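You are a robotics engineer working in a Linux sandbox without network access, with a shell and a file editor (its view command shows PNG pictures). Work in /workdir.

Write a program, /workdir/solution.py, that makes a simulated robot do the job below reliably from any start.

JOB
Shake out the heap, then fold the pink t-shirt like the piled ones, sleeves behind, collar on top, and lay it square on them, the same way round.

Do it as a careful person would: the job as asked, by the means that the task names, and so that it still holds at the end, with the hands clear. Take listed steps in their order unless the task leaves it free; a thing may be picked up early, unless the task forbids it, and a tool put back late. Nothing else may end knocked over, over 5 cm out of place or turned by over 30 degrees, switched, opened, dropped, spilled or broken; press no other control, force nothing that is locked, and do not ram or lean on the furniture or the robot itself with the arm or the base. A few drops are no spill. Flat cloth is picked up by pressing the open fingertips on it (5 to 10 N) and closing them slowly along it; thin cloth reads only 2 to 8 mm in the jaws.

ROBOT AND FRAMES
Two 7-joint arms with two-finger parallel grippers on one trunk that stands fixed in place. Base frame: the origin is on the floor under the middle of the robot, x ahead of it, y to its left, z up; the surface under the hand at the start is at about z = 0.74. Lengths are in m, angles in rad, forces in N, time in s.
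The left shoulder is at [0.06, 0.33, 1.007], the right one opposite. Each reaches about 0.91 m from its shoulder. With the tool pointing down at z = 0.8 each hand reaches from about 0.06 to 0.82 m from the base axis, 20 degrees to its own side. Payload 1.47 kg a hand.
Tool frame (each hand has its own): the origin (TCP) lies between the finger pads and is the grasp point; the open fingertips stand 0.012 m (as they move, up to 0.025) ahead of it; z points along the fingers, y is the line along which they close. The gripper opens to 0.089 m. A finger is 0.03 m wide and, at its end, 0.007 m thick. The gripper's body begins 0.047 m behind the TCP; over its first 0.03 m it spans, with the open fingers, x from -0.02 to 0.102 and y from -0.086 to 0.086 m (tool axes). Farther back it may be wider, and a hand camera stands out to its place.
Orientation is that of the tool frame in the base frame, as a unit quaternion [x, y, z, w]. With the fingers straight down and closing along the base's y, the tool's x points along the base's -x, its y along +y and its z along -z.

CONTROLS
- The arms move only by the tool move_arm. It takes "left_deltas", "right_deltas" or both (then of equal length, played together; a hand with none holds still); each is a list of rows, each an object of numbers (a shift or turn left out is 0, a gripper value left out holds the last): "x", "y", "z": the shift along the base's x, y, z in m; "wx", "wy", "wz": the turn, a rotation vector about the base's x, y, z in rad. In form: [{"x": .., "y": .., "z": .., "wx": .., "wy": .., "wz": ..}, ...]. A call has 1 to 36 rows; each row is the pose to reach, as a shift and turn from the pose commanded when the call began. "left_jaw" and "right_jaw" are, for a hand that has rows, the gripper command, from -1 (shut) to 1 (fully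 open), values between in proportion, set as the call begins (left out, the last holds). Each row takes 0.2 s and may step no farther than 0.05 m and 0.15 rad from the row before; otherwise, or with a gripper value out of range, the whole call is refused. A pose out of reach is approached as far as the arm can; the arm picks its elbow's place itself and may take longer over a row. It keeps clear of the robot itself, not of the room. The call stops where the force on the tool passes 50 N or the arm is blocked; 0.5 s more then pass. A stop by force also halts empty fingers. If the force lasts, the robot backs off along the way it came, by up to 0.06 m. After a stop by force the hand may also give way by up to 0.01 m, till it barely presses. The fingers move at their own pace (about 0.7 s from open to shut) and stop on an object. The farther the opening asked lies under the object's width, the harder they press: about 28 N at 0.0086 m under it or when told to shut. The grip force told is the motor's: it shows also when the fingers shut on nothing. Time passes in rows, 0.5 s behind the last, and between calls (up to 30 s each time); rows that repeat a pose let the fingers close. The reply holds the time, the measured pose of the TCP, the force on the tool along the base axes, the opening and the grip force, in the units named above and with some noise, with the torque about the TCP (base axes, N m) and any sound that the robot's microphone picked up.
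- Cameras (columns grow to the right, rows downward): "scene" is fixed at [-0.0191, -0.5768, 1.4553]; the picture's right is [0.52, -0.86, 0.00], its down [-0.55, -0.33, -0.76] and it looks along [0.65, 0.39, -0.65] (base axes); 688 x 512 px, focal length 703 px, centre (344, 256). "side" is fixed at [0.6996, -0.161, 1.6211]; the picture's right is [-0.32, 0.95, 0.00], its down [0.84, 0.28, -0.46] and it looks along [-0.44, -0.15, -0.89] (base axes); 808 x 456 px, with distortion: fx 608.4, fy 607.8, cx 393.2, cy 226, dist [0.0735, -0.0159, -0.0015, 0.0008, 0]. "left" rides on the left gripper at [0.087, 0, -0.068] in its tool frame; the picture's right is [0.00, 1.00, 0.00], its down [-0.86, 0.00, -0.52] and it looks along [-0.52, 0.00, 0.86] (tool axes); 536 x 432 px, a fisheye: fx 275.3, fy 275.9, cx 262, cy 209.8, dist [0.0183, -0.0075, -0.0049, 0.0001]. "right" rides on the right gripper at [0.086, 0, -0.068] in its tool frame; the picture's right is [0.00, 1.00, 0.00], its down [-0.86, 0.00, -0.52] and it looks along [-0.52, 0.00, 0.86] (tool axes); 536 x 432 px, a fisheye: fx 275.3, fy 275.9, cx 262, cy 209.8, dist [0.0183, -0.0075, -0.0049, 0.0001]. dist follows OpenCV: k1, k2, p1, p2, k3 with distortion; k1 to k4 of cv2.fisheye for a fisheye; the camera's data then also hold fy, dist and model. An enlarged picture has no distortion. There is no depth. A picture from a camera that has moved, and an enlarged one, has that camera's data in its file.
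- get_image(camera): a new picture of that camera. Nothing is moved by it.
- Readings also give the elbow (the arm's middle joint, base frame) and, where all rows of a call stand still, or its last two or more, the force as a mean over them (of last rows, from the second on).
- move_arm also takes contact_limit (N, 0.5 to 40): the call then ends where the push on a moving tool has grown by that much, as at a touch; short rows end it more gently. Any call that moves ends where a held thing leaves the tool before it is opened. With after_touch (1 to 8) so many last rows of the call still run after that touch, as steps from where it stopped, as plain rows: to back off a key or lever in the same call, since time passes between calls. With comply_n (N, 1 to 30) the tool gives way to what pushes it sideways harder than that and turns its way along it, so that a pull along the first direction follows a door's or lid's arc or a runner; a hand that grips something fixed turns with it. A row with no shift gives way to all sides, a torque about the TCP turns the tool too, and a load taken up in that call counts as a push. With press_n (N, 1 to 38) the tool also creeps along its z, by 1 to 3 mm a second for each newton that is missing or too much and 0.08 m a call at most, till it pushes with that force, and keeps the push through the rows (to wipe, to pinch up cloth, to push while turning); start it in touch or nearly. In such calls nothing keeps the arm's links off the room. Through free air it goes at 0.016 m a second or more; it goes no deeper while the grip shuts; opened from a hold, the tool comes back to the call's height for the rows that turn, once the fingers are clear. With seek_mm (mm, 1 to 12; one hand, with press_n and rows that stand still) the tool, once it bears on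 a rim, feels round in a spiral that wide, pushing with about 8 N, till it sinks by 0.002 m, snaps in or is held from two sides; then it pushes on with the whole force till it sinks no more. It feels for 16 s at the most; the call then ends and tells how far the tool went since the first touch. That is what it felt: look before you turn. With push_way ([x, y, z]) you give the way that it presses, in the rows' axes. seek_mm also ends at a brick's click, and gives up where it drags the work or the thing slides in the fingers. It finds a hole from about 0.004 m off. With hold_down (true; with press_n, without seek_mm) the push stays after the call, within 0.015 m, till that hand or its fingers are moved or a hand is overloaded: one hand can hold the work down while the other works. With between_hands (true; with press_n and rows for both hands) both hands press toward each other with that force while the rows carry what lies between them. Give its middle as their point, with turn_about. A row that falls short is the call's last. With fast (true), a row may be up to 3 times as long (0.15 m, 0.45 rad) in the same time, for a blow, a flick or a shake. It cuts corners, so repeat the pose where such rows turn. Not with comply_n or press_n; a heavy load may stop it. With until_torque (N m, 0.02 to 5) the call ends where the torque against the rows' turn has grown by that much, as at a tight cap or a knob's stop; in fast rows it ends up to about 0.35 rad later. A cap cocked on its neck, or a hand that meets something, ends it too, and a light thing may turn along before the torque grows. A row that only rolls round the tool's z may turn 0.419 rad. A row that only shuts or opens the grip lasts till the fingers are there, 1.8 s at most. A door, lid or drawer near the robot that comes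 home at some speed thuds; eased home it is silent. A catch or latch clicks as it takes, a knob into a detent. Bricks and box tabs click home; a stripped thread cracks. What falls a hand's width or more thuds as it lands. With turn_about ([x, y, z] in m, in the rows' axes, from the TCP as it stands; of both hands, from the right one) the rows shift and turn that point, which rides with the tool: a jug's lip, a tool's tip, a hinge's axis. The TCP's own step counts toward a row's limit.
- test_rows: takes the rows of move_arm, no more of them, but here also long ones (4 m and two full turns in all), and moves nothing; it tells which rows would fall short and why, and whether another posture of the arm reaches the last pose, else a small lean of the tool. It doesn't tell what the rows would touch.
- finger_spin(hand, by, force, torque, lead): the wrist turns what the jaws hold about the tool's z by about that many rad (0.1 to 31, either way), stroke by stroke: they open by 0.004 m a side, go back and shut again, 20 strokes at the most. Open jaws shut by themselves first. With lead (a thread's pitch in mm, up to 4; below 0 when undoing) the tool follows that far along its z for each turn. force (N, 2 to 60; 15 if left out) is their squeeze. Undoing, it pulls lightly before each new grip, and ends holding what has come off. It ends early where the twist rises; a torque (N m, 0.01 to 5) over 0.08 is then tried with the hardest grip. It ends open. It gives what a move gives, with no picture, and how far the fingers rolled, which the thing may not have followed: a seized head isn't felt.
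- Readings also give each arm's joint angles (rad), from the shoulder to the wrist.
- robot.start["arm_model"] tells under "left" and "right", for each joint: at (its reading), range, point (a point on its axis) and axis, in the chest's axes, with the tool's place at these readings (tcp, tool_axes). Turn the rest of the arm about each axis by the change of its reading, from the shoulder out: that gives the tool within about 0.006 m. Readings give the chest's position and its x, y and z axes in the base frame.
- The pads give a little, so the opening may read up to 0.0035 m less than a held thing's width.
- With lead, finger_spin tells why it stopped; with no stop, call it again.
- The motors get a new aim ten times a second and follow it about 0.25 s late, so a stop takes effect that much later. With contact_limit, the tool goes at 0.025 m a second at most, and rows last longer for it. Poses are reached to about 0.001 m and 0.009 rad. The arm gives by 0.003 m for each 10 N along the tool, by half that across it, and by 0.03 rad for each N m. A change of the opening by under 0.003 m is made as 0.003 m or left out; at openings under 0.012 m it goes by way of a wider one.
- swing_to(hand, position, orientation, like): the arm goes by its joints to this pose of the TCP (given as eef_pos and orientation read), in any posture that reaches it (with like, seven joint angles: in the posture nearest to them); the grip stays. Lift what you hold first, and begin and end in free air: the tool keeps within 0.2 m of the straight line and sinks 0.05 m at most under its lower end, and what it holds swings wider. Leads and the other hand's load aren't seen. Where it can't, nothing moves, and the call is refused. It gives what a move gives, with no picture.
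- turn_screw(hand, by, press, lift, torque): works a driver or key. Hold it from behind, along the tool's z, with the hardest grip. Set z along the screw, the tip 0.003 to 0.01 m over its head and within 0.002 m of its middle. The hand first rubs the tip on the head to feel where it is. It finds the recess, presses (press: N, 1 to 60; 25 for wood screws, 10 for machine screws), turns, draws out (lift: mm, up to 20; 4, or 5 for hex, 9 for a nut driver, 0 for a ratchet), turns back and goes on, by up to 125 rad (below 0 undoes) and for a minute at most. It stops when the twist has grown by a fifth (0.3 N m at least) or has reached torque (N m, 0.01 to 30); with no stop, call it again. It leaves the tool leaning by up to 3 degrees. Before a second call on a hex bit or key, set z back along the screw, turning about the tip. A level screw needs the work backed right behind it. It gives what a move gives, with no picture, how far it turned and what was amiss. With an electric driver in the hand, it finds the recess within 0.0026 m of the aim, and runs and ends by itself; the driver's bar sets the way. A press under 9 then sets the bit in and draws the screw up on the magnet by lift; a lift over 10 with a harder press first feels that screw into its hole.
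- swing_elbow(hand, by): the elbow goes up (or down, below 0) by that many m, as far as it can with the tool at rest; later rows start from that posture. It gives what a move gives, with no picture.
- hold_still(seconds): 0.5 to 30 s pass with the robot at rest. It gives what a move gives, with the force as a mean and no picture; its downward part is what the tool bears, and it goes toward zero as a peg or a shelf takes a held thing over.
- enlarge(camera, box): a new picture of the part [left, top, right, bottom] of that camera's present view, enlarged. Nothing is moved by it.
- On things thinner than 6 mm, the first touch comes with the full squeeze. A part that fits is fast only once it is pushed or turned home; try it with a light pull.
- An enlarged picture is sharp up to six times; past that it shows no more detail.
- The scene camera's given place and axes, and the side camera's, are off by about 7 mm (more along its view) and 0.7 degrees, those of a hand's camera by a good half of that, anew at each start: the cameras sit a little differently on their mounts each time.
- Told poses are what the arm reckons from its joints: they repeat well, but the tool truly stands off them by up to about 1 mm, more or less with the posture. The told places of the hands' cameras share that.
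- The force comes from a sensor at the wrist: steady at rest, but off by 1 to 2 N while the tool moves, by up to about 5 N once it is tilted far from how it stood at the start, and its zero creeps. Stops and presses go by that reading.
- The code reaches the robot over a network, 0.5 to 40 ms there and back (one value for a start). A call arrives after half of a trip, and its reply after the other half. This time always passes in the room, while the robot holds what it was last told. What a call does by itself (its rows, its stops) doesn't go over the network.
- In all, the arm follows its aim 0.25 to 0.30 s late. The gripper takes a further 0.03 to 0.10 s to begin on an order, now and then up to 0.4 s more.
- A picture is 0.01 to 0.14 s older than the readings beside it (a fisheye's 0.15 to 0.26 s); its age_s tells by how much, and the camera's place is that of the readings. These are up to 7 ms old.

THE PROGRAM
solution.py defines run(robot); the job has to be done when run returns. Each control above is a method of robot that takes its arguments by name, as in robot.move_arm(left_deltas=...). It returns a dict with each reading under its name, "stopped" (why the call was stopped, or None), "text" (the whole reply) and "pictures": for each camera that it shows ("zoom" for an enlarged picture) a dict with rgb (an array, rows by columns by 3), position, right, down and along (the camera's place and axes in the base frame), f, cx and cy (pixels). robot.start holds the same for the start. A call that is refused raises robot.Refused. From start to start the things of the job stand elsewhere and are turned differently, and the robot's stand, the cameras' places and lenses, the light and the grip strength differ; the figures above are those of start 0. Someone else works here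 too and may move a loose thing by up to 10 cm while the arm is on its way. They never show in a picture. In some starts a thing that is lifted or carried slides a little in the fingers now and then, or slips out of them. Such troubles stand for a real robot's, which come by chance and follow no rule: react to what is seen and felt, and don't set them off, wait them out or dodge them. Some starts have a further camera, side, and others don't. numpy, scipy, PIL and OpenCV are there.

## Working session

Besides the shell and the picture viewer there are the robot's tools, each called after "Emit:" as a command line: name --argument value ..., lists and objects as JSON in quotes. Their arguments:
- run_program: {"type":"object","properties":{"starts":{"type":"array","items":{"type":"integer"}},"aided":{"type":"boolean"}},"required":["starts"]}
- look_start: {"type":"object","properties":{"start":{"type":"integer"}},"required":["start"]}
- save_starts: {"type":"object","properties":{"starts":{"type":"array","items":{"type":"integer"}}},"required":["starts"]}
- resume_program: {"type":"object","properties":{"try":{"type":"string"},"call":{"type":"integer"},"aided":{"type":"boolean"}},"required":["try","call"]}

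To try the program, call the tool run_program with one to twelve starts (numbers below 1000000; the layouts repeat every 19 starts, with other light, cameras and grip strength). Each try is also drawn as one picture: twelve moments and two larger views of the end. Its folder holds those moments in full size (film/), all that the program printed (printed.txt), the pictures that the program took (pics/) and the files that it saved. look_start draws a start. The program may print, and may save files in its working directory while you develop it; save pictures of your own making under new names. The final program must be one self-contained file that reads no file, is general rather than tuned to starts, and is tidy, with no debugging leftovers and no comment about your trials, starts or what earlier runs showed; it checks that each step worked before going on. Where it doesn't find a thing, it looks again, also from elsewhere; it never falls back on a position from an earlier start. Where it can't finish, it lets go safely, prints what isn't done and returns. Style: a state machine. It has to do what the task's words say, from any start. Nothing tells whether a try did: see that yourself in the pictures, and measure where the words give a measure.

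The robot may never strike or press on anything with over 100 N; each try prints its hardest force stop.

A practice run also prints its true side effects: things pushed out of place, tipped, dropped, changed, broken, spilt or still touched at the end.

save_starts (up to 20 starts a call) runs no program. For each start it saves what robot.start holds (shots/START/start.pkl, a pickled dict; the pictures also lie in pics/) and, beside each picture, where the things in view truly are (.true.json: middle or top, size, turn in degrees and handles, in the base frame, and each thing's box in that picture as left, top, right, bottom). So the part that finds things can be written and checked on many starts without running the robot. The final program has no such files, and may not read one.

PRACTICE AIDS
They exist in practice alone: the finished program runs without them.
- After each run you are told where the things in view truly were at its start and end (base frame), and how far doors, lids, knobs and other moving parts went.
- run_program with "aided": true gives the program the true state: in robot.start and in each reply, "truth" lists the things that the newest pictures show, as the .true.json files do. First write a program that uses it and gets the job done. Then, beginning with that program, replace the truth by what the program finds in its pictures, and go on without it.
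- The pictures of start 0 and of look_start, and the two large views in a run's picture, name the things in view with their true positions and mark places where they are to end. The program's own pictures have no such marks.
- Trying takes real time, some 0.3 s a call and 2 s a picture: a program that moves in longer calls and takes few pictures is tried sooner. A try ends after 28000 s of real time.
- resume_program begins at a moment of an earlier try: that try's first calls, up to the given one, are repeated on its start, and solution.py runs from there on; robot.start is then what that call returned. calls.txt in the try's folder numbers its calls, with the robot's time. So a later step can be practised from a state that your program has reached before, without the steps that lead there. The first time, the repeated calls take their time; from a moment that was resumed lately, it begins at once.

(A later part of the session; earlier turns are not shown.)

```bash
cd /workdir; cat exp.py; cat queue.json; cat packs.py strips.py summ.py; cat dev.py
```

```text
from dev import *
import re
def pop():
    q=json.load(open('/workdir/queue.json')); json.dump(q[1:],open('/workdir/queue.json','w')); return q[0]
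def restore(robot,run,call):
    d=f'/workdir/runs/{run}'; robot.start['arm_model']=robot.start.get('arm_model') or pickle.load(open('/workdir/shots/0/start.pkl','rb'))['arm_model']; j=Job(robot); j.shaken=j.flat=True; j.visits[State.DRAW_OUT]=1
    for l in open(d+'/log.txt'):
        m=re.search(r'\[(\d+)[\] ]',l)
        if m and not l.startswith(('room','   ')) and int(m.group(1))>call: break
        if l.startswith('room'):
            r=j.room; r.near,r.right,r.left,r.pile_height=map(float,l[6:-2].split())
        m=re.match(r'LOOK (\d+) pile \((.*?),(.*?),(.*?),(.*?)x(.*?)\)',l)
        if m:
            x,y,a,L,W=map(float,m.groups()[1:]); j.room.pile=Box((x,y),unit(math.radians(a)),L+0.01,W+0.008); j.home=j.home or j.room.pile
        m=re.match(r'LOOK (\d+) \[',l)
        if m: k=int(m.group(1))
    c,mid,h,t=pickle.load(open(f'{d}/top_{k:02d}.pkl','rb')); v=TopView(c,mid,0.42,h); j.cloth=v.patch(v.pink); j.expected=j.cloth.middle
    j.fetched=norm(j.home.middle-j.room.pile.middle)>0.02
    return j
def snap(j,*cams):
    for c in cams: j.arms.call('get_image',camera=c)
def report(j):
    p=j.find_packet(j.room.pile.middle); t=truth(j.arms); pile=j.room.pile; j.packet=p; b=p.folded_box()
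    r,l=p.sides(pile,[-0.09,-0.045,0,0.045,0.075])
    print('misfit',j.misfit(p)*1e3,'L',l*1e3,'w',(l-r)*1e3,'fill %.2f'%(p.area/b.length/b.width),'top',t and t['top_z'])
def stack(self,grip=0.048,gap=0.04,force=9,pull=0,endpull=0,look=(),leans=(0.25,0.15),tilt=0.3,hanglean=0,fast=0,drag=0,**k):
    cloth, pile = self.cloth, self.room.pile; frame=cloth.midline(cloth.front(),FOLD_STATIONS)
    fold = frame.local(cloth.outline)[0].max() - pile.length
    (right,), (left,) = cloth.sides(frame, [fold])
    points = np.array([frame.at(fold, (right + left) / 2 + t) for t in (grip, -grip)])
    tracks=np.array(stack_tracks(points, frame.way, pile, self.room.pile_height, tilt))
    out=(tracks[0,:,:2]-tracks[1,:,:2]); out/=np.linalg.norm(out,axis=1,keepdims=True)
    for tr,sg,l,l0 in zip(tracks,(1,-1),leans,(0.25,0.15)):
        tr[1:,:2]+=sg*out[1:]*pull/2
        tr[7:,:2]+=sg*out[7:]*endpull/2
        tr[:,3:5]-=sg*out*(l-l0)
        tr[1:7,3:5]-=sg*out[1:7]*hanglean
        tr[4:6,:2]+=drag*pile.way
    way = self.arms.take([self.room.plan(HANDS,tracks)], gap, force=force,least=0.0043)
    print('gaps',[self.arms.gap(h) for h in HANDS],'leans',[np.hypot(*self.arms.pose(h)[3:5]).round(2) for h in HANDS])
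    self.arms.carry(*way[:2], step=0.035)
    self.arms.carry(*way[2:4], step=0.03, turn=0.1, rest=3)
    snap(self,*look)
    if fast: self.arms.carry(*way[4:-4],step=fast,fast=True); self.arms.carry(way[-4],step=0.025)
    else: self.arms.carry(*way[4:-3], step=0.025)
    self.arms.release(*way[-3:], gap=0.025)
def squeeze(self,s=0.06,gap=0.055,z=-0.012,over=0.0,end=0.0,lean=0.0,**k):
    pile=self.room.pile; h=self.room.pile_height; e=pile.width/2+FINGER_WIDTH/2
    path=[(e+0.04,0.13),(e+0.04,h+z),(e+0.003,h+z),(e+0.002,h+0.002),(e-over,h+0.002+end),(e+0.02,h+0.004),(e+0.02,0.13)]
    tr=[[pose_at(pile.at(s,side*t),zz,heading(side*across(pile.way)),-lean*side*across(pile.way)) for t,zz in path] for side in (1,-1)]
    way,_=self.room.settle_way([{hand:p for hand,p in zip(HANDS,ps)} for ps in zip(*[wound(hand,np.array(t))[0] for hand,t in zip(HANDS,tr)])][:1])
    tr=[wound(hand,np.array(t))[0] for hand,t in zip(HANDS,tr)]; way=[dict(zip(HANDS,ps)) for ps in zip(*tr)]
    self.arms.travel(way[0],gap)
    self.arms.move(way[1]); self.arms.move(*way[2:5],step=0.008,rest=1); self.arms.move(*way[5:])
def stacksq(self,sq=(),**k):
    stack(self,**k)
    for p in sq: report(self); squeeze(self,**p)
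def main(robot):
    k=pop(); print({a:b for a,b in k.items() if a not in('run','call')}); Job.last='check'
    j=restore(robot,k['run'],k['call']); globals()[k.get('f','stack')](j,**k); report(j)
def tuck(points,inward,slack=0.0,keep=5,path=None,top=0.165):
    middle, lean = points.mean(0), 0.4 * inward
    path = path or [(0, 0.003, 0), (0.06 * top, 0.4 * top, 0), (0.3 * top, 0.78 * top, 0), (0.72 * top, top, 0),
            (0.62 * top, 0.8 * top, 0), (0.22 * top, 0.42 * top, 0.5), (-0.005, 0.03, 1), (-0.016, 0.012, 1),
            (-0.03, 0.03, 1), (-0.035, 0.1, 1)]
    tr=np.array(pair_tracks(points, [(middle + by * inward, height, 0, k * lean) for by, height, k in path], heading(inward) + np.pi / 2))
    out=normed(points[0]-points[1]); sl=np.zeros(len(path)); sl[:len(np.atleast_1d(slack))]=slack
    tr[0,:,:2]-=sl[:,None]*out/2; tr[1,:,:2]+=sl[:,None]*out/2
    return tr
def folds(self,tk={},edge=None,st={},nostack=False,**k):
    job.tuck_tracks=lambda p,i: tuck(p,i,**tk)
    if edge: job.STRIP_EDGE=edge
    for _ in range(2):
        self.fold_side(); f=self.find_cloth().front(); r,l=self.cloth.sides(f,FOLD_STATIONS[::2]); print('L',l*1e3//1,'R',-r*1e3//1)
    stack(self,**st)
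[]import sys,glob,pickle,re
from job import *
np.set_printoptions(precision=0,suppress=True,linewidth=220)
# packs.py RUNS : every packet look, in the true pile's frame when known
for run in sys.argv[1:]:
  for d in sorted(glob.glob('runs/%03d_*'%int(run))):
    for f in sorted(glob.glob(d+'/top_*pink_check.jpg'))[:1]:
        c,mid,h,t=pickle.load(open(f[:f.index('_pink')]+'.pkl','rb')); v=TopView(c,mid,0.2,h); p=v.patch(v.pink); b=p.folded_box()
        if b is None: print(d,'no star'); continue
        S=np.linspace(-0.095,0.085,7); r,l=p.sides(b,S); sl,of=np.polyfit(S,(r+l)/2,1); b=Box(b.at(0,of),unit(heading(b.way)+sl),b.length,b.width); r,l=p.sides(b,S)
        st=b.local(p.star()[0]); a=wrap(5*(p.star()[1]-heading(b.way)))/5
        hull=cv2.convexHull(p.outline.astype('f4')); R=cv2.minAreaRect(hull)[1]
        print(d[5:].replace('_start',' '),'w',(l-r)*1e3,'star s %.0f t %.0f a %.0f'%(st[0]*1e3,st[1]*1e3,math.degrees(a)),'neck',t and np.array(b.local(np.array(t['neck'][:2])))*1e3,'rect %.0fx%.0f fill %.2f hull %.2f'%(max(R)*1e3,min(R)*1e3,p.area/R[0]/R[1],cv2.contourArea(hull)/R[0]/R[1]),'top',t and t['top_z'], t and t.get('size'))
import sys,glob,pickle,re
from job import *
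np.set_printoptions(precision=0,suppress=True,linewidth=220)
# strips.py RUNS : strip edges before stacking, and the packet that came of it
for run in sys.argv[1:]:
  for d in sorted(glob.glob('runs/%03d_*'%int(run))):
    F=sorted(glob.glob(d+'/top_*pink_*.jpg'))
    for i,f in enumerate(F):
        if 'pink_stack' in f and i+1<len(F) and 'check' in F[i+1]:
            c,mid,h,t=pickle.load(open(f[:f.index('_pink')]+'.pkl','rb')); v=TopView(c,mid,0.42,h); p=v.patch(v.pink); fr=p.front()
            if fr is None: continue
            r,l=p.sides(fr,FOLD_STATIONS); half=np.polyval(STRIP_EDGE,FOLD_STATIONS)+0.0945
            f=F[i+1]; c,mid,h,t=pickle.load(open(f[:f.index('_pink')]+'.pkl','rb')); v=TopView(c,mid,0.2,h); q=v.patch(v.pink); b=q.folded_box()
            print(d[5:].replace('_start',' '),'L',(l-half)[::2]*1e3,'R',(-r-half)[::2]*1e3,'max %.0f %.0f sum %.0f'%((l-half).max()*1e3,(-r-half).max()*1e3,(l-r-2*half).max()*1e3),end=' ')
            if b is None: print('no star'); continue
            r,l=q.sides(b,np.linspace(-0.095,0.085,5)); print('-> w',(l-r)*1e3,'t %.0f'%(b.local(q.star()[0])[1]*1e3),'fill %.2f'%(q.area/b.length/b.width))
import sys,glob,re
# summ.py RUN : one line of states per start, plus troubles and misfits
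for d in sorted(glob.glob('runs/%03d_*'%int(sys.argv[1])),key=lambda d:int(d.split('start')[1].split('_')[0])):
    n=int(d.split('start')[1].split('_')[0]); o=[]; ex=[]; t=0
    for l in open(d+'/log.txt'):
        m=re.match(r'== (\w+) \[(\d+)\]',l)
        if m: o.append(m.group(1)[:4]+m.group(2))
        elif l.startswith('!!'): o.append('<'+l[3:90].strip()+'>')
        elif l.startswith('   misfit'): ex.append(l.strip())
        elif 'Traceback' in l: o.append('CRASH')
        elif 'swing]' in l: o.append('~')
        m=re.search(r't=([\d.]+)',l)
        if m: t=m.group(1)
    print(f'{n}({n%19}) t={t}',' '.join(o))
    if len(sys.argv)>2:
        for e in ex[:1] if sys.argv[2]=='1' else ex: print('     ',e)
import os,time,sys,json,pickle,traceback,builtins
import job
from job import *
np.set_printoptions(suppress=True,precision=3,linewidth=200)
_log=None
def log(*a):
    global _log
    if _log is None: _log=open('log.txt','a')
    builtins.print(*a,file=_log,flush=True)
job.print=lambda *a: log('!!',*a)
def startno(): return int(os.getcwd().split('start')[-1].split('_')[0])
def truth(s,name='pink'):
    T=s.readings.get('truth',[]); T=T if isinstance(T,list) else T.get('things',[])
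    for t in T:
        if name in t['name']: return t
_call=Arms.call; Arms.n=0
def call(s,name,**k):
    t=time.time(); o=_call(s,name,**k); Arms.n+=1
    if name=='move_arm':
        log(f"  [{Arms.n} t={o.get('time')}] "+' | '.join(f"{h[0]}{s.pose(h)[:3]} {np.round(s.pose(h)[3:],1)} F{np.round(s.readings[h+'_force'])} g{s.gap(h)}" for h in HANDS if h+'_deltas' in k),'E',np.round(s.readings['right_elbow'][1:],2),'J3',round(s.readings['left_joint angles'][2],1),round(s.readings['right_joint angles'][2],1),(o.get('stopped') or '')[:90])
        for l in o['text'].split('\n'):
            if not l.startswith(('left_','right_','chest','time','taken','stopped','truth')) and 'joints allow' not in l: log('     >',l[:300])
    elif name=='swing_to': log(f'  [{Arms.n} swing]',k['hand'],np.round(k['like'],2),np.array(s.readings[k['hand']+'_joint angles'])-k['like'],o.get('stopped'))
    elif name=='test_rows' and 'fall short' in o['text']: log(f'  [{Arms.n} test]',o['text'][:300].replace('\n',' '))
    return o
Arms.call=call
_find=Job.find; Job.k=0; Job.last='start'
def B(b): return b and f'({b.middle[0]:.3f},{b.middle[1]:.3f},{math.degrees(heading(b.way)):.0f},{b.length:.3f}x{b.width:.3f})'
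def find(s,colour,guess,height,distance):
    p=_find(s,colour,guess,height,distance); t=truth(s.arms,colour)
    v=TopView(s.arms.readings['pictures']['zoom'],p.middle,0.3 if distance>0.5 else 0.2,height,0.0012 if distance>0.5 else 0.0008); img=v.rgb.copy()
    if t and 'own_corners' in t:
        for q in t['own_corners']+[t['neck']]: cv2.circle(img,tuple(((np.array(q[:2])-v.origin)/v.cell).astype(int)),3,(0,0,255),-1)
    if s.room.pile and distance<0.5: cv2.polylines(img,[((s.room.pile.corners()-v.origin)/v.cell).astype('i4')],True,(255,255,0))
    Job.k+=1; cv2.imwrite(f'top_{Job.k:02d}_{colour}_{Job.last}.jpg',img.transpose(1,0,2)[::-1,::-1,::-1])
    c=dict(s.arms.readings['pictures']['zoom']); pickle.dump((c,p.middle,height,t),open(f'top_{Job.k:02d}.pkl','wb'))
    if colour=='pink':
        f=p.front()
        log(f'LOOK {Job.k} [{Arms.n}] at {p.middle} area {p.area:.3f} hems',[(round(float(a),2),B(h)) for a,h in p.hems()],'front',B(f),f and round(float(p.creased(Box(f.at(-0.11),f.way,0.3,0.15))),2),t and {k:t[k] for k in('lies_open','top_z')})
        if f: log('   sides',p.sides(f,FOLD_STATIONS[::2]).ravel())
        if distance<0.5: log('   misfit',s.misfit(p),B(p.folded_box()),'w',np.diff(p.sides(s.room.pile,[-0.09,-0.045,0,0.045,0.075]),axis=0)[0],'fill %.2f'%(p.area/(lambda b:b.length*b.width)(p.box(s.room.pile.way))),'crease %.2f'%p.creased(s.room.pile),t and np.array(s.room.pile.local(np.array(t['own_corners'])[:,:2])).T.ravel())
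    else: log(f'LOOK {Job.k} pile',B(p.folded_box()),t and (t['centre'],t['yaw']+90))
    return p
Job.find=find
def traced(name):
    inner=getattr(Job,name)
    def step(s):
        if name!='assess': Job.last=name
        if name!='assess': log(f'== {name} [{Arms.n}] t={s.arms.readings["time"]}')
        if name in Job.stop_at: return State.DONE
        try: r=inner(s)
        except Trouble as e:
            Job.troubles-=1
            if Job.troubles<0: log('!! STOP',name,e); return State.DONE
            raise
        if name=='survey': log('room',np.array([s.room.near,s.room.right,s.room.left,s.room.pile_height]))
        return r
    setattr(Job,name,step)
Job.stop_at=(); Job.troubles=0
for st in State:
    if st is not State.DONE: traced(st.name.lower())
def guarded(f):
    try: f()
    except Exception: log(traceback.format_exc()); builtins.print('crash')
```

```bash
cd /workdir; diff old/c7/tracks.py tracks.py; ls runs | tail -50 | tr '\n' ' '
```

```text
7,10c7,10
< STRIP_INSET = 0.007         # the strip's edges lie this far inside the pile's, as it opens a little when it hangs
< UNROLL = 0.01               # the first side fold rolls outward by this much while the second is made
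< SECOND_FOLD = (-0.025, -0.002)            # the second is pinched off the wanted edge by this line in s
< FOLD_DRIFT = 0.007          # and both come to lie this far to the left of where they are pinched
---
> STRIP_EDGE = (0.0115, -0.0085)            # the strip's edges off the pile's, as a line in s: it opens as it hangs
> UNROLL = 0.012              # the first side fold rolls outward by this much while the second is made
> SECOND_FOLD = (-0.015, 0.002)             # the second is pinched off the wanted edge by this line in s
> FOLD_DRIFT = 0.003          # and both come to lie this far to the left of where they are pinched
46,47c46,47
< def lay_tracks(points, outward, hang, end, way, flip):
<     """Two points of an edge are lifted till the shirt hangs, and drawn along the way till their middle is at end.
---
> def lay_tracks(points, outward, end, way):
>     """Two points of the hem are lifted till the shirt hangs, and drawn along the way till their middle is at end.
49c49
<     The edge leads, so the same face stays up if outward is turned onto the way, and the other if against it.
---
>     The hem leads, so the same face stays up as outward is turned onto the way.
51,52c51
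<     middle = points.mean(0)
<     turn = wrap(heading(way) + np.pi * flip - heading(outward))
---
>     middle, hang, turn = points.mean(0), SHIRT_LENGTH - 0.02, wrap(heading(way) - heading(outward))
039_start17 039_start18 039_start95 039_start96 039_start98 040_start14 041_start14 042_start14 043_start14 044_start114 044_start115 044_start116 044_start117 044_start118 044_start122 044_start124 044_start125 044_start126 044_start130 044_start131 044_start132 045_start115 046_start134 046_start136 046_start138 046_start139 046_start140 046_start141 046_start142 046_start144 046_start145 046_start146 046_start147 046_start148 047_start153 047_start154 047_start155 047_start156 047_start158 047_start159 047_start160 047_start163 047_start164 047_start166 047_start168 047_start170 048_start166 049_start166 050_start166 051_start166 
```

```bash
cd /workdir; python strips.py 44 45 46 47 2>&1 | cut -c1-200
```

```text
044 114 L [ 5.  6.  5.  4.  5.  7. 11. 12.] R [ -5.  -5.  -5.  -6.  -7.  -9. -10. -13.] max 13 -5 sum 2 -> w [159. 167. 179. 186. 179.] t -11 fill 0.89
044 115 L [ 4.  3.  2.  2.  3.  8. 19. 25.] R [ -3.  -2.  -2.  -2.  -4.  -7. -10. -11.] max 25 -1 sum 14 -> w [165. 176. 184. 194. 193.] t -10 fill 0.88
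044 116 L [ 8. 12. 12. 12. 12. 14. 19. 21.] R [-0. -0.  0.  1.  2.  3.  2. -1.] max 21 3 sum 22 -> w [172. 187. 198. 206. 204.] t -14 fill 0.84
044 117 L [ 9. 13. 13. 12. 12. 13. 17. 24.] R [-10.  -7.  -8.  -8.  -7.  -7.  -7.  -8.] max 24 -7 sum 15 -> w [189. 197. 209. 227. 233.] t -15 fill 0.86
044 118 L [ 0. -1. -1. -0.  2.  4. 11. 18.] R [ 2.  2.  2.  3.  3.  1. -1. -2.] max 18 4 sum 17 -> w [165. 176. 192. 204. 201.] t -7 fill 0.85
044 122 L [-1.  0.  0. -1. -4. -4. -4. -6.] R [-6. -5. -8. -9. -9. -7. -5. -5.] max 1 -5 sum -5 -> w [148. 161. 170. 180. 176.] t 2 fill 0.86
044 124 L [12. 11.  9.  9.  9.  9.  9.  9.] R [-8. -6. -8. -9. -8. -5. -3. -1.] max 12 -1 sum 8 -> w [164. 176. 194. 210. 206.] t -8 fill 0.83
044 126 L [ 6.  5.  4.  5.  6.  9. 13. 19.] R [-6. -4. -5. -6. -5. -6. -6. -8.] max 19 -4 sum 11 -> w [160. 173. 184. 196. 194.] t -12 fill 0.85
044 130 L [ 7.  6.  7.  6.  7.  9. 13. 16.] R [-3. -6. -5. -6. -5. -5. -4. -6.] max 17 -3 sum 13 -> w [167. 179. 195. 213. 219.] t -7 fill 0.83
044 131 L [ 0.  2.  3.  2.  3.  6. 12. 17.] R [-6. -7. -6. -5. -6. -7. -6. -7.] max 17 -5 sum 10 -> w [162. 174. 188. 206. 194.] t -5 fill 0.85
044 132 L [1. 2. 2. 1. 2. 3. 6. 6.] R [ 1.  5.  3.  3.  2.  0.  1. -3.] max 6 5 sum 7 -> w [162. 179. 194. 204. 198.] t -8 fill 0.86
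046 134 L [6. 4. 4. 4. 3. 2. 3. 5.] R [ -1.   3.   2.   1.  -1.  -4.  -7. -14.] max 6 3 sum 7 -> w [163. 181. 195. 203. 206.] t -7 fill 0.86
046 134 L [ -7. -10. -10. -11. -12. -13. -12. -11.] R [19. 19. 18. 16. 15. 18. 19. 18.] max -7 20 sum 11 -> w [160. 182. 201. 219. 211.] t 18 fill 0.82
046 138 L [-15. -15. -18. -23. -23. -22. -20. -17.] R [24. 20. 18. 16. 13.  8.  2. -3.] max -15 24 sum 9 -> w [150. 173. 192. 210. 192.] t 8 fill 0.83
046 142 L [-17. -17. -17. -20. -21. -18. -12.  -4.] R [17. 18. 18. 16. 13.  8.  5. -0.] max -4 20 sum 3 -> w [158. 163. 174. 188. 188.] t 9 fill 0.83
046 145 L [ -7.  -8.  -6.  -9. -10.  -6.  -3.   1.] R [18. 15. 15. 15. 13. 11.  8.  3.] max 1 18 sum 11 -> w [162. 174. 186. 197. 194.] t -0 fill 0.86
046 146 L [  5.   4.   3.  -0.  -5.  -9. -11. -10.] R [13. 12.  9.  6.  4.  9. 14. 15.] max 5 15 sum 18 -> w [162. 180. 199. 212. 203.] t 9 fill 0.82
046 148 L [-19. -18. -18. -21. -23. -20. -15.  -7.] R [14. 18. 17. 14. 11.  6.  5. -2.] max -7 18 sum -0 -> w [152. 167. 183. 198. 189.] t 16 fill 0.84
047 153 L [12. 11. 10.  9.  7.  3.  1. -2.] R [-5. -5. -7. -7. -9. -6. -3.  1.] max 12 1 sum 9 -> w [161. 173. 188. 203. 203.] t -2 fill 0.84
047 154 L [ 4.  5.  4.  1.  1.  6. 11. 17.] R [ -1.   0.  -1.  -2.  -5.  -7.  -9. -11.] max 17 1 sum 6 -> w [157. 175. 194. 212. 217.] t -9 fill 0.82
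047 155 L [10. 10. 10. 11. 12. 12. 12. 10.] R [ 6.  2.  2.  3.  2. -0. -2. -6.] max 12 6 sum 16 -> w [162. 177. 197. 206. 195.] t -12 fill 0.86
047 156 L [ 9.  7.  6.  6.  4.  0. -1. -4.] R [ 2.  1.  0. -1. -1.  0.  4.  7.] max 9 7 sum 11 -> w [163. 173. 189. 203. 203.] t -4 fill 0.85
047 158 L [5. 4. 3. 1. 1. 1. 1. 1.] R [6. 7. 6. 5. 3. 1. 2. 1.] max 5 7 sum 12 -> w [169. 178. 189. 205. 210.] t -4 fill 0.85
047 159 L [-10.  -9.  -9.  -9. -10. -11.  -9. -11.] R [17. 17. 16. 16. 17. 15. 15.  9.] max -9 17 sum 8 -> w [164. 173. 188. 200. 203.] t 11 fill 0.86
047 160 L [7. 4. 4. 4. 4. 4. 6. 9.] R [ 8.  7.  8.  6.  5.  1. -1. -3.] max 9 9 sum 14 -> w [171. 181. 193. 204. 203.] t -7 fill 0.86
047 160 L [-5. -5. -6. -8. -9. -8. -5. -0.] R [24. 12. 14. 14. 13. 12. 11.  9.] max -0 24 sum 19 -> w [166. 187. 202. 219. 223.] t 6 fill 0.82
047 163 L [18. 12.  4.  8.  7.  4.  6.  2.] R [ 6.  3.  1. -1. -4. -3. -3. -2.] max 18 6 sum 25 -> w [162. 173. 183. 195. 198.] t -6 fill 0.86
047 164 L [22. 20. 18. 16. 16. 13. 14. 13.] R [ -8. -13. -14. -14. -15. -15. -12. -13.] max 22 -8 sum 14 -> w [162. 176. 192. 206. 195.] t -16 fill 0.84
047 164 L [10. 11. 11. 10.  8.  8.  9. 12.] R [ -9.  -8.  -9. -10. -10.  -8.  -6.  -5.] max 12 -5 sum 7 -> w [156. 170. 182. 191. 195.] t -10 fill 0.84
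047 166 L [-2. -0. -2. -1. -0. -0.  3.  4.] R [ 4.  4.  5.  4.  4.  2.  0. -3.] max 4 5 sum 5 -> w [166. 176. 188. 203. 207.] t -1 fill 0.84
047 168 L [-6. -5. -4. -6. -7. -6. -3.  1.] R [ 7.  5.  6.  5.  4.  2.  2. -0.] max 1 7 sum 1 -> w [167. 182. 200. 213. 218.] t 4 fill 0.84
047 170 L [-3. -4. -6. -5. -8. -3.  1.  9.] R [ 7. 14. 13. 12.  6.  2.  1.  3.] max 9 14 sum 12 -> w [159. 176. 192. 213. 207.] t -8 fill 0.81
```

```bash
cd /workdir; cat tops.py; python - <<'E'
import glob,cv2,numpy as np
F=[sorted(glob.glob(d+'/top_*pink_check.jpg'))[-1] for d in sorted(glob.glob('runs/047_*'))][:8]
I=[cv2.resize(cv2.imread(f)[50:450,50:450],(330,330)) for f in F]
cv2.imwrite('v/a.jpg',np.vstack([np.hstack(I[:4]),np.hstack(I[4:8])]))
E
ls runs/047_start166; ls runs/047_start166/film; ls runs/047_start166/pics | head -40
```

```text
import sys,glob,cv2,numpy as np
from vis import sheet
# tops.py RUN [starts,comma or all] [from:to] [tile]
run=int(sys.argv[1]); st=sys.argv[2] if len(sys.argv)>2 else 'all'; sl=sys.argv[3] if len(sys.argv)>3 else ':'; w=int(sys.argv[4]) if len(sys.argv)>4 else 160
R=[]
for d in sorted(glob.glob('runs/%03d_*'%run),key=lambda d:int(d.split('start')[1].split('_')[0])):
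    n=d.split('start')[1]
    if st!='all' and n not in st.split(','): continue
    F=sorted(glob.glob(d+'/top_*pink*.jpg'))
    F=eval('F['+sl+']') if ':' in sl else [f for f in F if any(k in f for k in sl.split(','))]
    R.append([(cv2.imread(f)[:,:,::-1],n+' '+f.split('/')[-1][4:-4].replace('_pink_',' ')) for f in F])
if len(sys.argv)>5: A=[t for r in R for t in r]; c=int(sys.argv[5])
else:
    c=max(map(len,R)); A=[t for r in R for t in r+[(np.zeros((9,9,3),'u1'),'')]*(c-len(r))]
sheet([a for a,_ in A],c,'v/a.jpg',(w,w),[b for _,b in A])
calls.txt
film
film.png
log.txt
pics
printed.txt
solution.py
top_01.pkl
top_01_teal_survey.jpg
top_02.pkl
top_02_pink_survey.jpg
top_03.pkl
top_03_pink_draw_out.jpg
top_04.pkl
top_04_pink_shake_out.jpg
top_05.pkl
top_05_pink_shake_out.jpg
top_06.pkl
top_06_teal_spread.jpg
top_07.pkl
top_07_pink_spread.jpg
top_08.pkl
top_08_pink_fold_side.jpg
top_09.pkl
top_09_pink_fold_side.jpg
top_10.pkl
top_10_teal_fetch_pile.jpg
top_11.pkl
top_11_pink_stack.jpg
top_12.pkl
top_12_pink_check.jpg
00_0s.png
01_20s.png
02_32s.png
03_53s.png
04_63s.png
05_81s.png
06_93s.png
07_128s.png
08_148s.png
09_175s.png
10_196s.png
11_230s.png
000_left.json
000_left.png
000_right.json
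000_right.png
000_scene.json
000_scene.png
000_side.json
000_side.png
006_right.json
006_right.png
009_left.json
009_left.png
022_zoom.json
022_zoom.png
025_zoom.json
025_zoom.png
043_zoom.json
043_zoom.png
063_zoom.json
063_zoom.png
084_zoom.json
084_zoom.png
087_zoom.json
087_zoom.png
104_zoom.json
104_zoom.png
120_zoom.json
120_zoom.png
135_zoom.json
135_zoom.png
139_zoom.json
139_zoom.png
142_zoom.json
142_zoom.png
158_zoom.json
158_zoom.png
```

View /workdir/v/a.jpg

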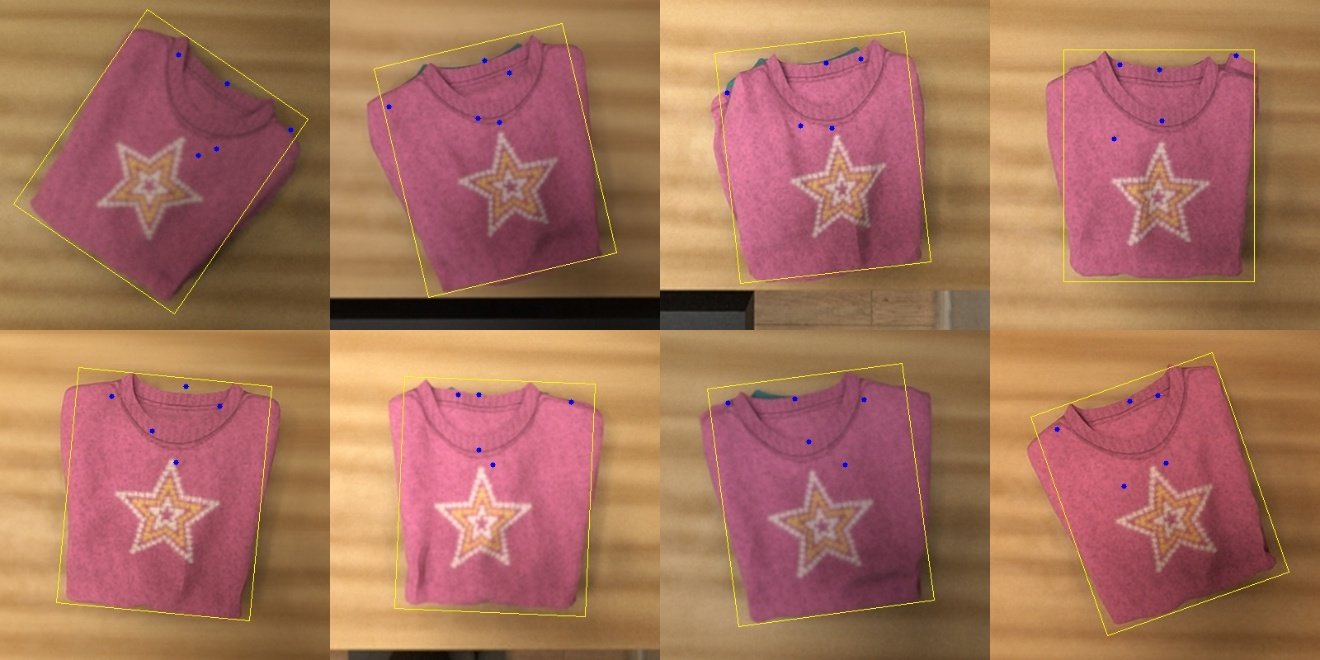

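```bash
cd /workdir; cat solution.py; python - <<'E'
import json
b=dict(run='047_start166',call=85,f='folds',edge=(0,-0.014))
json.dump([b,dict(b,st=dict(endpull=0.024)),dict(b,st=dict(grip=0.058))],open('queue.json','w'))
E
grep -n "==" runs/047_start166/log.txt
```

```text
import sys
sys.path.insert(0,'/workdir')
from exp import *
def run(robot): guarded(lambda: main(robot))
1:== survey [0] t=0.0
18:== draw_out [22] t=23.0
30:== shake_out [36] t=46.0
44:== shake_out [52] t=71.8
58:== spread [68] t=97.7
73:== fold_side [85] t=144.3
85:== fold_side [98] t=168.8
97:== fetch_pile [111] t=193.0
100:== stack [114] t=196.4
113:== check [128] t=226.9
```

Emit:
resume_program --try "047_start166" --call 85 --aided true

```text
start 166: the program ran to its end; ended at 234 s after 45 calls; force stops 0; side effects: none; picture: runs/052_start166/film.png
truly, at the start (base frame, m): pink t-shirt middle [0.512, 0.051, 0.766], its own corners (two of the hem, then the upper outer ends) [[0.529, 0.042, 0.741], [0.503, 0.104, 0.741], [0.486, 0.142, 0.745], [0.567, -0.031, 0.741]], the middle of its top edge [0.527, 0.165, 0.741], 24% lying open; folded teal t-shirt middle [0.473, -0.228, 0.771], turned -110.0 degrees; folded purple t-shirt middle [0.478, -0.229, 0.75], turned -111.0 degrees
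truly, at the end (base frame, m): pink t-shirt middle [0.465, -0.225, 0.799], its own corners (two of the hem, then the upper outer ends) [[0.547, -0.227, 0.801], [0.529, -0.276, 0.792], [0.53, -0.219, 0.797], [0.484, -0.274, 0.808]], the middle of its top edge [0.566, -0.255, 0.783], 25% lying open; folded teal t-shirt middle [0.473, -0.228, 0.771], turned -110.0 degrees; folded purple t-shirt middle [0.478, -0.229, 0.75], turned -111.0 degrees
{'f': 'folds', 'edge': [0, -0.014]}
L [159. 160. 159. 160. 160. 181. 194. 170.] R [68. 67. 66. 67. 68. 70. 70. 70.]
L [76. 78. 77. 73. 71. 79. 85. 92.] R [83. 82. 80. 78. 76. 73. 69. 64.]
gaps [0.0064, 0.0059] leans [np.float64(0.35), np.float64(0.21)]
misfit [-0.696  0.535 -1.818 -6.078] L [75.049 81.143 84.936 91.518 92.287] w [150.852 161.268 170.313 179.311 178.87 ] fill 0.88 top 0.827
```

Emit:
resume_program --try "047_start166" --call 85 --aided true

```text
start 166: the program ran to its end; ended at 224 s after 45 calls; force stops 0; side effects: none; picture: runs/053_start166/film.png
truly, at the start (base frame, m): pink t-shirt middle [0.512, 0.051, 0.766], its own corners (two of the hem, then the upper outer ends) [[0.529, 0.042, 0.741], [0.503, 0.104, 0.741], [0.486, 0.142, 0.745], [0.567, -0.031, 0.741]], the middle of its top edge [0.527, 0.165, 0.741], 24% lying open; folded teal t-shirt middle [0.473, -0.228, 0.771], turned -110.0 degrees; folded purple t-shirt middle [0.478, -0.229, 0.75], turned -111.0 degrees
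truly, at the end (base frame, m): pink t-shirt middle [0.466, -0.227, 0.797], its own corners (two of the hem, then the upper outer ends) [[0.552, -0.219, 0.79], [0.543, -0.284, 0.788], [0.525, -0.221, 0.792], [0.497, -0.273, 0.805]], the middle of its top edge [0.572, -0.264, 0.783], 27% lying open; folded teal t-shirt middle [0.473, -0.228, 0.771], turned -110.0 degrees; folded purple t-shirt middle [0.478, -0.229, 0.75], turned -111.0 degrees
{'f': 'folds', 'edge': [0, -0.014], 'st': {'endpull': 0.024}}
L [160. 161. 160. 161. 161. 182. 195. 172.] R [67. 66. 66. 66. 67. 67. 68. 65.]
L [77. 79. 77. 76. 76. 79. 84. 88.] R [84. 85. 84. 83. 80. 76. 73. 67.]
gaps [0.0048, 0.0053] leans [np.float64(0.35), np.float64(0.2)]
misfit [ 4.624 -0.514 -2.935  3.756] L [85.954 87.351 90.167 91.518 83.242] w [170.36  174.568 183.124 189.774 179.311] fill 0.89 top 0.822
```

Emit:
resume_program --try "047_start166" --call 85 --aided true

```text
start 166: the program ran to its end; ended at 215 s after 40 calls; force stops 0; side effects: none; picture: runs/054_start166/film.png
truly, at the start (base frame, m): pink t-shirt middle [0.512, 0.051, 0.766], its own corners (two of the hem, then the upper outer ends) [[0.529, 0.042, 0.741], [0.503, 0.104, 0.741], [0.486, 0.142, 0.745], [0.567, -0.031, 0.741]], the middle of its top edge [0.527, 0.165, 0.741], 24% lying open; folded teal t-shirt middle [0.473, -0.228, 0.771], turned -110.0 degrees; folded purple t-shirt middle [0.478, -0.229, 0.75], turned -111.0 degrees
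truly, at the end (base frame, m): pink t-shirt middle [0.466, -0.225, 0.796], its own corners (two of the hem, then the upper outer ends) [[0.562, -0.225, 0.789], [0.544, -0.273, 0.786], [0.514, -0.241, 0.798], [0.515, -0.271, 0.802]], the middle of its top edge [0.567, -0.269, 0.783], 27% lying open; folded teal t-shirt middle [0.473, -0.228, 0.771], turned -110.0 degrees; folded purple t-shirt middle [0.478, -0.229, 0.75], turned -111.0 degrees
{'f': 'folds', 'edge': [0, -0.014], 'st': {'grip': 0.058}}
L [158. 159. 159. 159. 159. 180. 193. 170.] R [66. 66. 65. 66. 67. 67. 69. 71.]
L [82. 83. 85. 85. 82. 83. 85. 87.] R [77. 78. 78. 78. 78. 76. 74. 72.]
gaps [0.0048, 0.0073] leans [np.float64(0.26), np.float64(0.15)]
misfit [ 1.299 -0.073  4.972  3.127] L [83.559 84.026 91.586 97.726 98.937] w [167.43  170.313 181.706 194.076 195.936] fill 0.86 top 0.818
```

```bash
cd /workdir; cat > pk.py <<'E'
import sys,glob,cv2,numpy as np
# pk.py RUNS : last packet picture of each run, and the film's end
I=[]
for r in sys.argv[1:]:
    for d in sorted(glob.glob('runs/%03d_*'%int(r))):
        F=sorted(glob.glob(d+'/top_*pink_check.jpg'))
        if F:
            im=cv2.resize(cv2.imread(F[-1])[60:440,60:440],(340,340)); cv2.putText(im,d[5:],(4,14),0,0.5,(255,255,255),1); I.append(im)
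while len(I)%4 and len(I)>4: I.append(I[0]*0)
cv2.imwrite('v/a.jpg',np.vstack([np.hstack(I[k:k+4]) for k in range(0,len(I),4)]))
E
python pk.py 52 53 54; python - <<'E'
import json
b=dict(run='047_start166',call=85,f='folds',edge=(0,-0.014))
json.dump([dict(b,st=dict(endpull=0.04)),dict(b,st=dict(endpull=0.024,grip=0.056)),dict(b,st=dict(pull=0.024))],open('queue.json','w'))
E
```

```text
Traceback (most recent call last):
  File "/workdir/pk.py", line 10, in <module>
    cv2.imwrite('v/a.jpg',np.vstack([np.hstack(I[k:k+4]) for k in range(0,len(I),4)]))
                          ~~~~~~~~~^^^^^^^^^^^^^^^^^^^^^^^^^^^^^^^^^^^^^^^^^^^^^^^^^^
    return _nx.concatenate(arrs, 0, dtype=dtype, casting=casting)
           ~~~~~~~~~~~~~~~^^^^^^^^^^^^^^^^^^^^^^^^^^^^^^^^^^^^^^^
ValueError: need at least one array to concatenate
```

View /workdir/v/a.jpg

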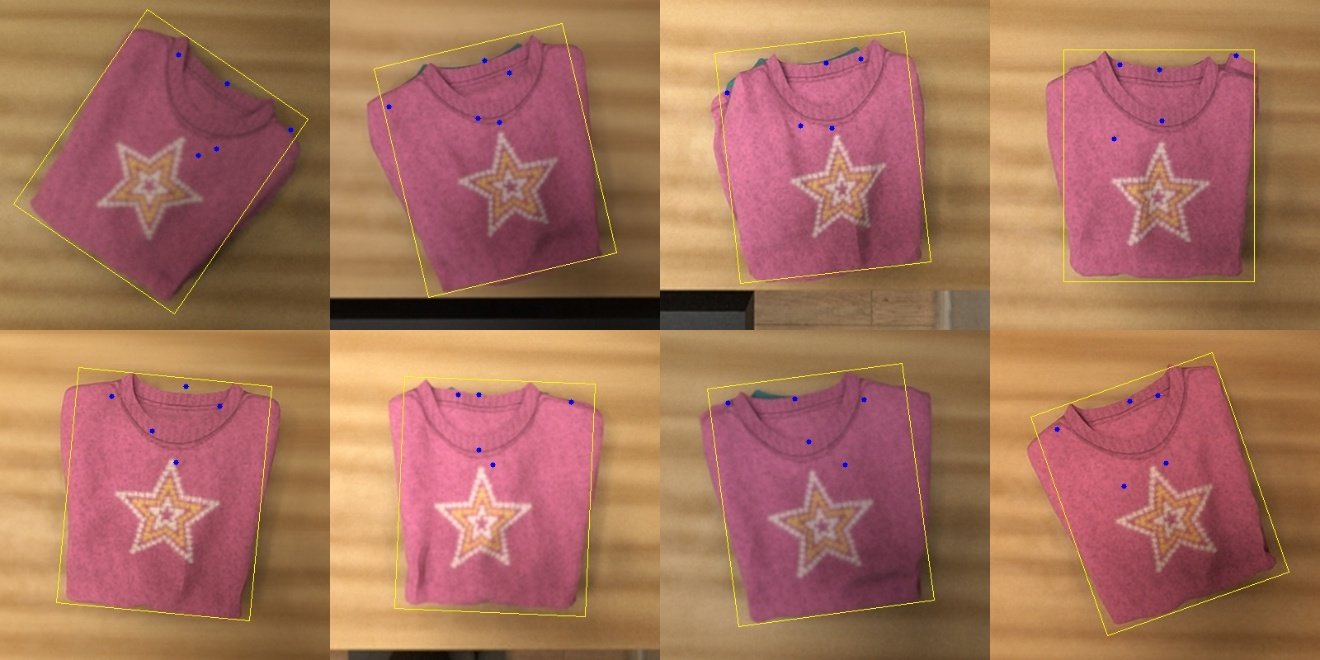

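```bash
cd /workdir; ls runs/053_start166; sed -i "s#top_\*pink_check.jpg#top_*pink_*.jpg#" pk.py; python pk.py 52 53 54; grep -n "t=" runs/053_start166/log.txt | tail -8 | cut -c1-220
```

```text
calls.txt
film
film.png
log.txt
pics
printed.txt
solution.py
top_01.pkl
top_01_pink_fold_side.jpg
top_02.pkl
top_02_pink_fold_side.jpg
top_03.pkl
top_03_pink_fold_side.jpg
32:  [36 t=207.4] l[0.498 0.158 0.747] [ 0.1 -0.3  1.7] F[-1.  1.  9.] g0.0407 | r[0.511 0.064 0.745] [-0.   0.2 -1.4] F[-2. -1. 10.] g0.0405 E [-0.26  1.2 ] J3 0.1 0.5 
33:  [37 t=208.6] l[0.498 0.157 0.748] [ 0.1 -0.3  1.7] F[-2.  0. 10.] g0.0048 | r[0.513 0.065 0.746] [-0.   0.2 -1.4] F[-1.  0. 10.] g0.0053 E [-0.26  1.2 ] J3 0.1 0.5 
34:  [38 t=210.9] l[0.493 0.159 1.035] [ 0.  -0.4  1.7] F[ 0. -0. -0.] g0.0044 | r[0.507 0.061 1.032] [-0.   0.2 -1.4] F[-1.  1. -0.] g0.0048 E [-0.28  1.26] J3 0.0 0.7 
35:  [39 t=214.9] l[ 0.622 -0.229  1.04 ] [ 0.3 -0.5  1.2] F[-0. -0. -0.] g0.0044 | r[ 0.591 -0.319  1.04 ] [ 0.1  0.1 -1.9] F[-0.  0.  0.] g0.0048 E [-0.34  1.29] J3 0.2 0.3 
36:  [40 t=218.5] l[ 0.399 -0.14   0.799] [ 0.2 -0.3  1.2] F[-0. -2.  1.] g0.0044 | r[ 0.36  -0.252  0.799] [ 0.2  0.  -1.9] F[1. 0. 1.] g0.0044 E [-0.29  1.29] J3 0.1 0.5 
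37:  [41 t=219.5] l[ 0.399 -0.14   0.798] [ 0.2 -0.3  1.2] F[-0. -0.  0.] g0.0253 | r[ 0.36  -0.253  0.798] [ 0.2  0.  -1.9] F[ 0. -1.  0.] g0.0244 E [-0.29  1.29] J3 0.1 0.5 
38:  [42 t=221.5] l[ 0.437 -0.121  0.91 ] [ 0.2 -0.3  1.2] F[-0. -0.  0.] g0.0253 | r[ 0.378 -0.29   0.909] [ 0.3  0.  -1.9] F[ 0. -1.  0.] g0.0244 E [-0.27  1.24] J3 0.1 0.4 
39:  [44 t=224.2] l[0.36 0.4  1.05] [-0. -0. -0.] F[-0. -0.  0.] g0.0253 | r[ 0.411 -0.228  1.078] [ 0.2  0.  -0. ] F[ 0. -1.  0.] g0.0884 E [-0.35  1.28] J3 -0.5 0.1 
```

View /workdir/v/a.jpg

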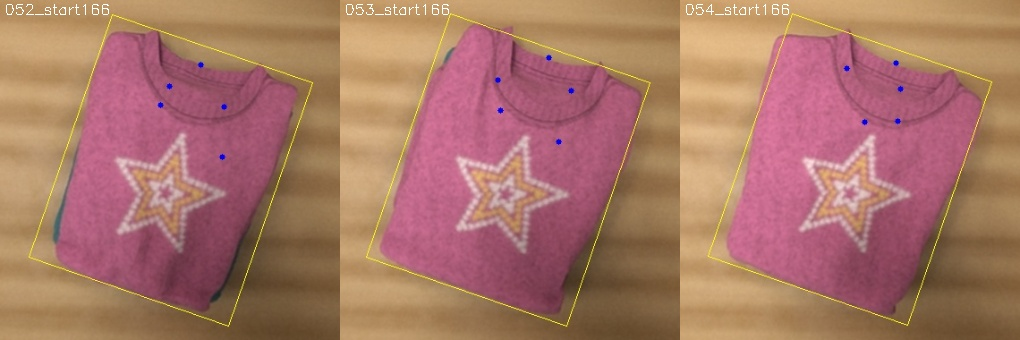

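Emit:
resume_program --try "047_start166" --call 85 --aided true

```text
start 166: the program ran to its end; ended at 214 s after 40 calls; force stops 0; side effects: none; picture: runs/055_start166/film.png
truly, at the start (base frame, m): pink t-shirt middle [0.512, 0.051, 0.766], its own corners (two of the hem, then the upper outer ends) [[0.529, 0.042, 0.741], [0.503, 0.104, 0.741], [0.486, 0.142, 0.745], [0.567, -0.031, 0.741]], the middle of its top edge [0.527, 0.165, 0.741], 24% lying open; folded teal t-shirt middle [0.473, -0.228, 0.771], turned -110.0 degrees; folded purple t-shirt middle [0.478, -0.229, 0.75], turned -111.0 degrees
truly, at the end (base frame, m): pink t-shirt middle [0.466, -0.227, 0.797], its own corners (two of the hem, then the upper outer ends) [[0.572, -0.211, 0.786], [0.537, -0.297, 0.786], [0.481, -0.264, 0.812], [0.51, -0.252, 0.792]], the middle of its top edge [0.569, -0.261, 0.783], 28% lying open; folded teal t-shirt middle [0.473, -0.228, 0.771], turned -110.0 degrees; folded purple t-shirt middle [0.478, -0.229, 0.75], turned -111.0 degrees
{'f': 'folds', 'edge': [0, -0.014], 'st': {'endpull': 0.04}}
L [160. 161. 161. 162. 161. 181. 194. 172.] R [66. 66. 65. 66. 67. 67. 69. 68.]
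L [77. 76. 75. 73. 74. 79. 83. 90.] R [82. 82. 81. 80. 78. 74. 71. 66.]
gaps [0.0044, 0.0048] leans [np.float64(0.35), np.float64(0.2)]
misfit [ 1.205  2.375 12.994 10.265] L [ 91.138  93.513 101.072 106.725 107.494] w [176.428 182.636 200.191 211.142 209.724] fill 0.86 top 0.825
```

Emit:
resume_program --try "047_start166" --call 85 --aided true

```text
start 166: the program ran to its end; ended at 218 s after 40 calls; force stops 0; side effects: none; picture: runs/056_start166/film.png
truly, at the start (base frame, m): pink t-shirt middle [0.512, 0.051, 0.766], its own corners (two of the hem, then the upper outer ends) [[0.529, 0.042, 0.741], [0.503, 0.104, 0.741], [0.486, 0.142, 0.745], [0.567, -0.031, 0.741]], the middle of its top edge [0.527, 0.165, 0.741], 24% lying open; folded teal t-shirt middle [0.473, -0.228, 0.771], turned -110.0 degrees; folded purple t-shirt middle [0.478, -0.229, 0.75], turned -111.0 degrees
truly, at the end (base frame, m): pink t-shirt middle [0.468, -0.232, 0.797], its own corners (two of the hem, then the upper outer ends) [[0.569, -0.223, 0.79], [0.515, -0.353, 0.779], [0.527, -0.247, 0.788], [0.521, -0.266, 0.803]], the middle of its top edge [0.572, -0.263, 0.783], 29% lying open; folded teal t-shirt middle [0.473, -0.228, 0.771], turned -110.0 degrees; folded purple t-shirt middle [0.478, -0.229, 0.75], turned -111.0 degrees
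{'f': 'folds', 'edge': [0, -0.014], 'st': {'endpull': 0.024, 'grip': 0.056}}
L [159. 160. 160. 161. 160. 181. 194. 171.] R [66. 66. 65. 66. 66. 66. 68. 67.]
L [80. 80. 79. 78. 78. 81. 85. 88.] R [79. 78. 78. 77. 77. 74. 72. 68.]
gaps [0.0044, 0.0053] leans [np.float64(0.25), np.float64(0.21)]
misfit [ 3.159 -1.699  5.996 17.752] L [ 87.325  86.863  93.004  99.145 100.355] w [169.778 178.823 199.702 209.235 212.513] fill 0.86 top 0.822
```

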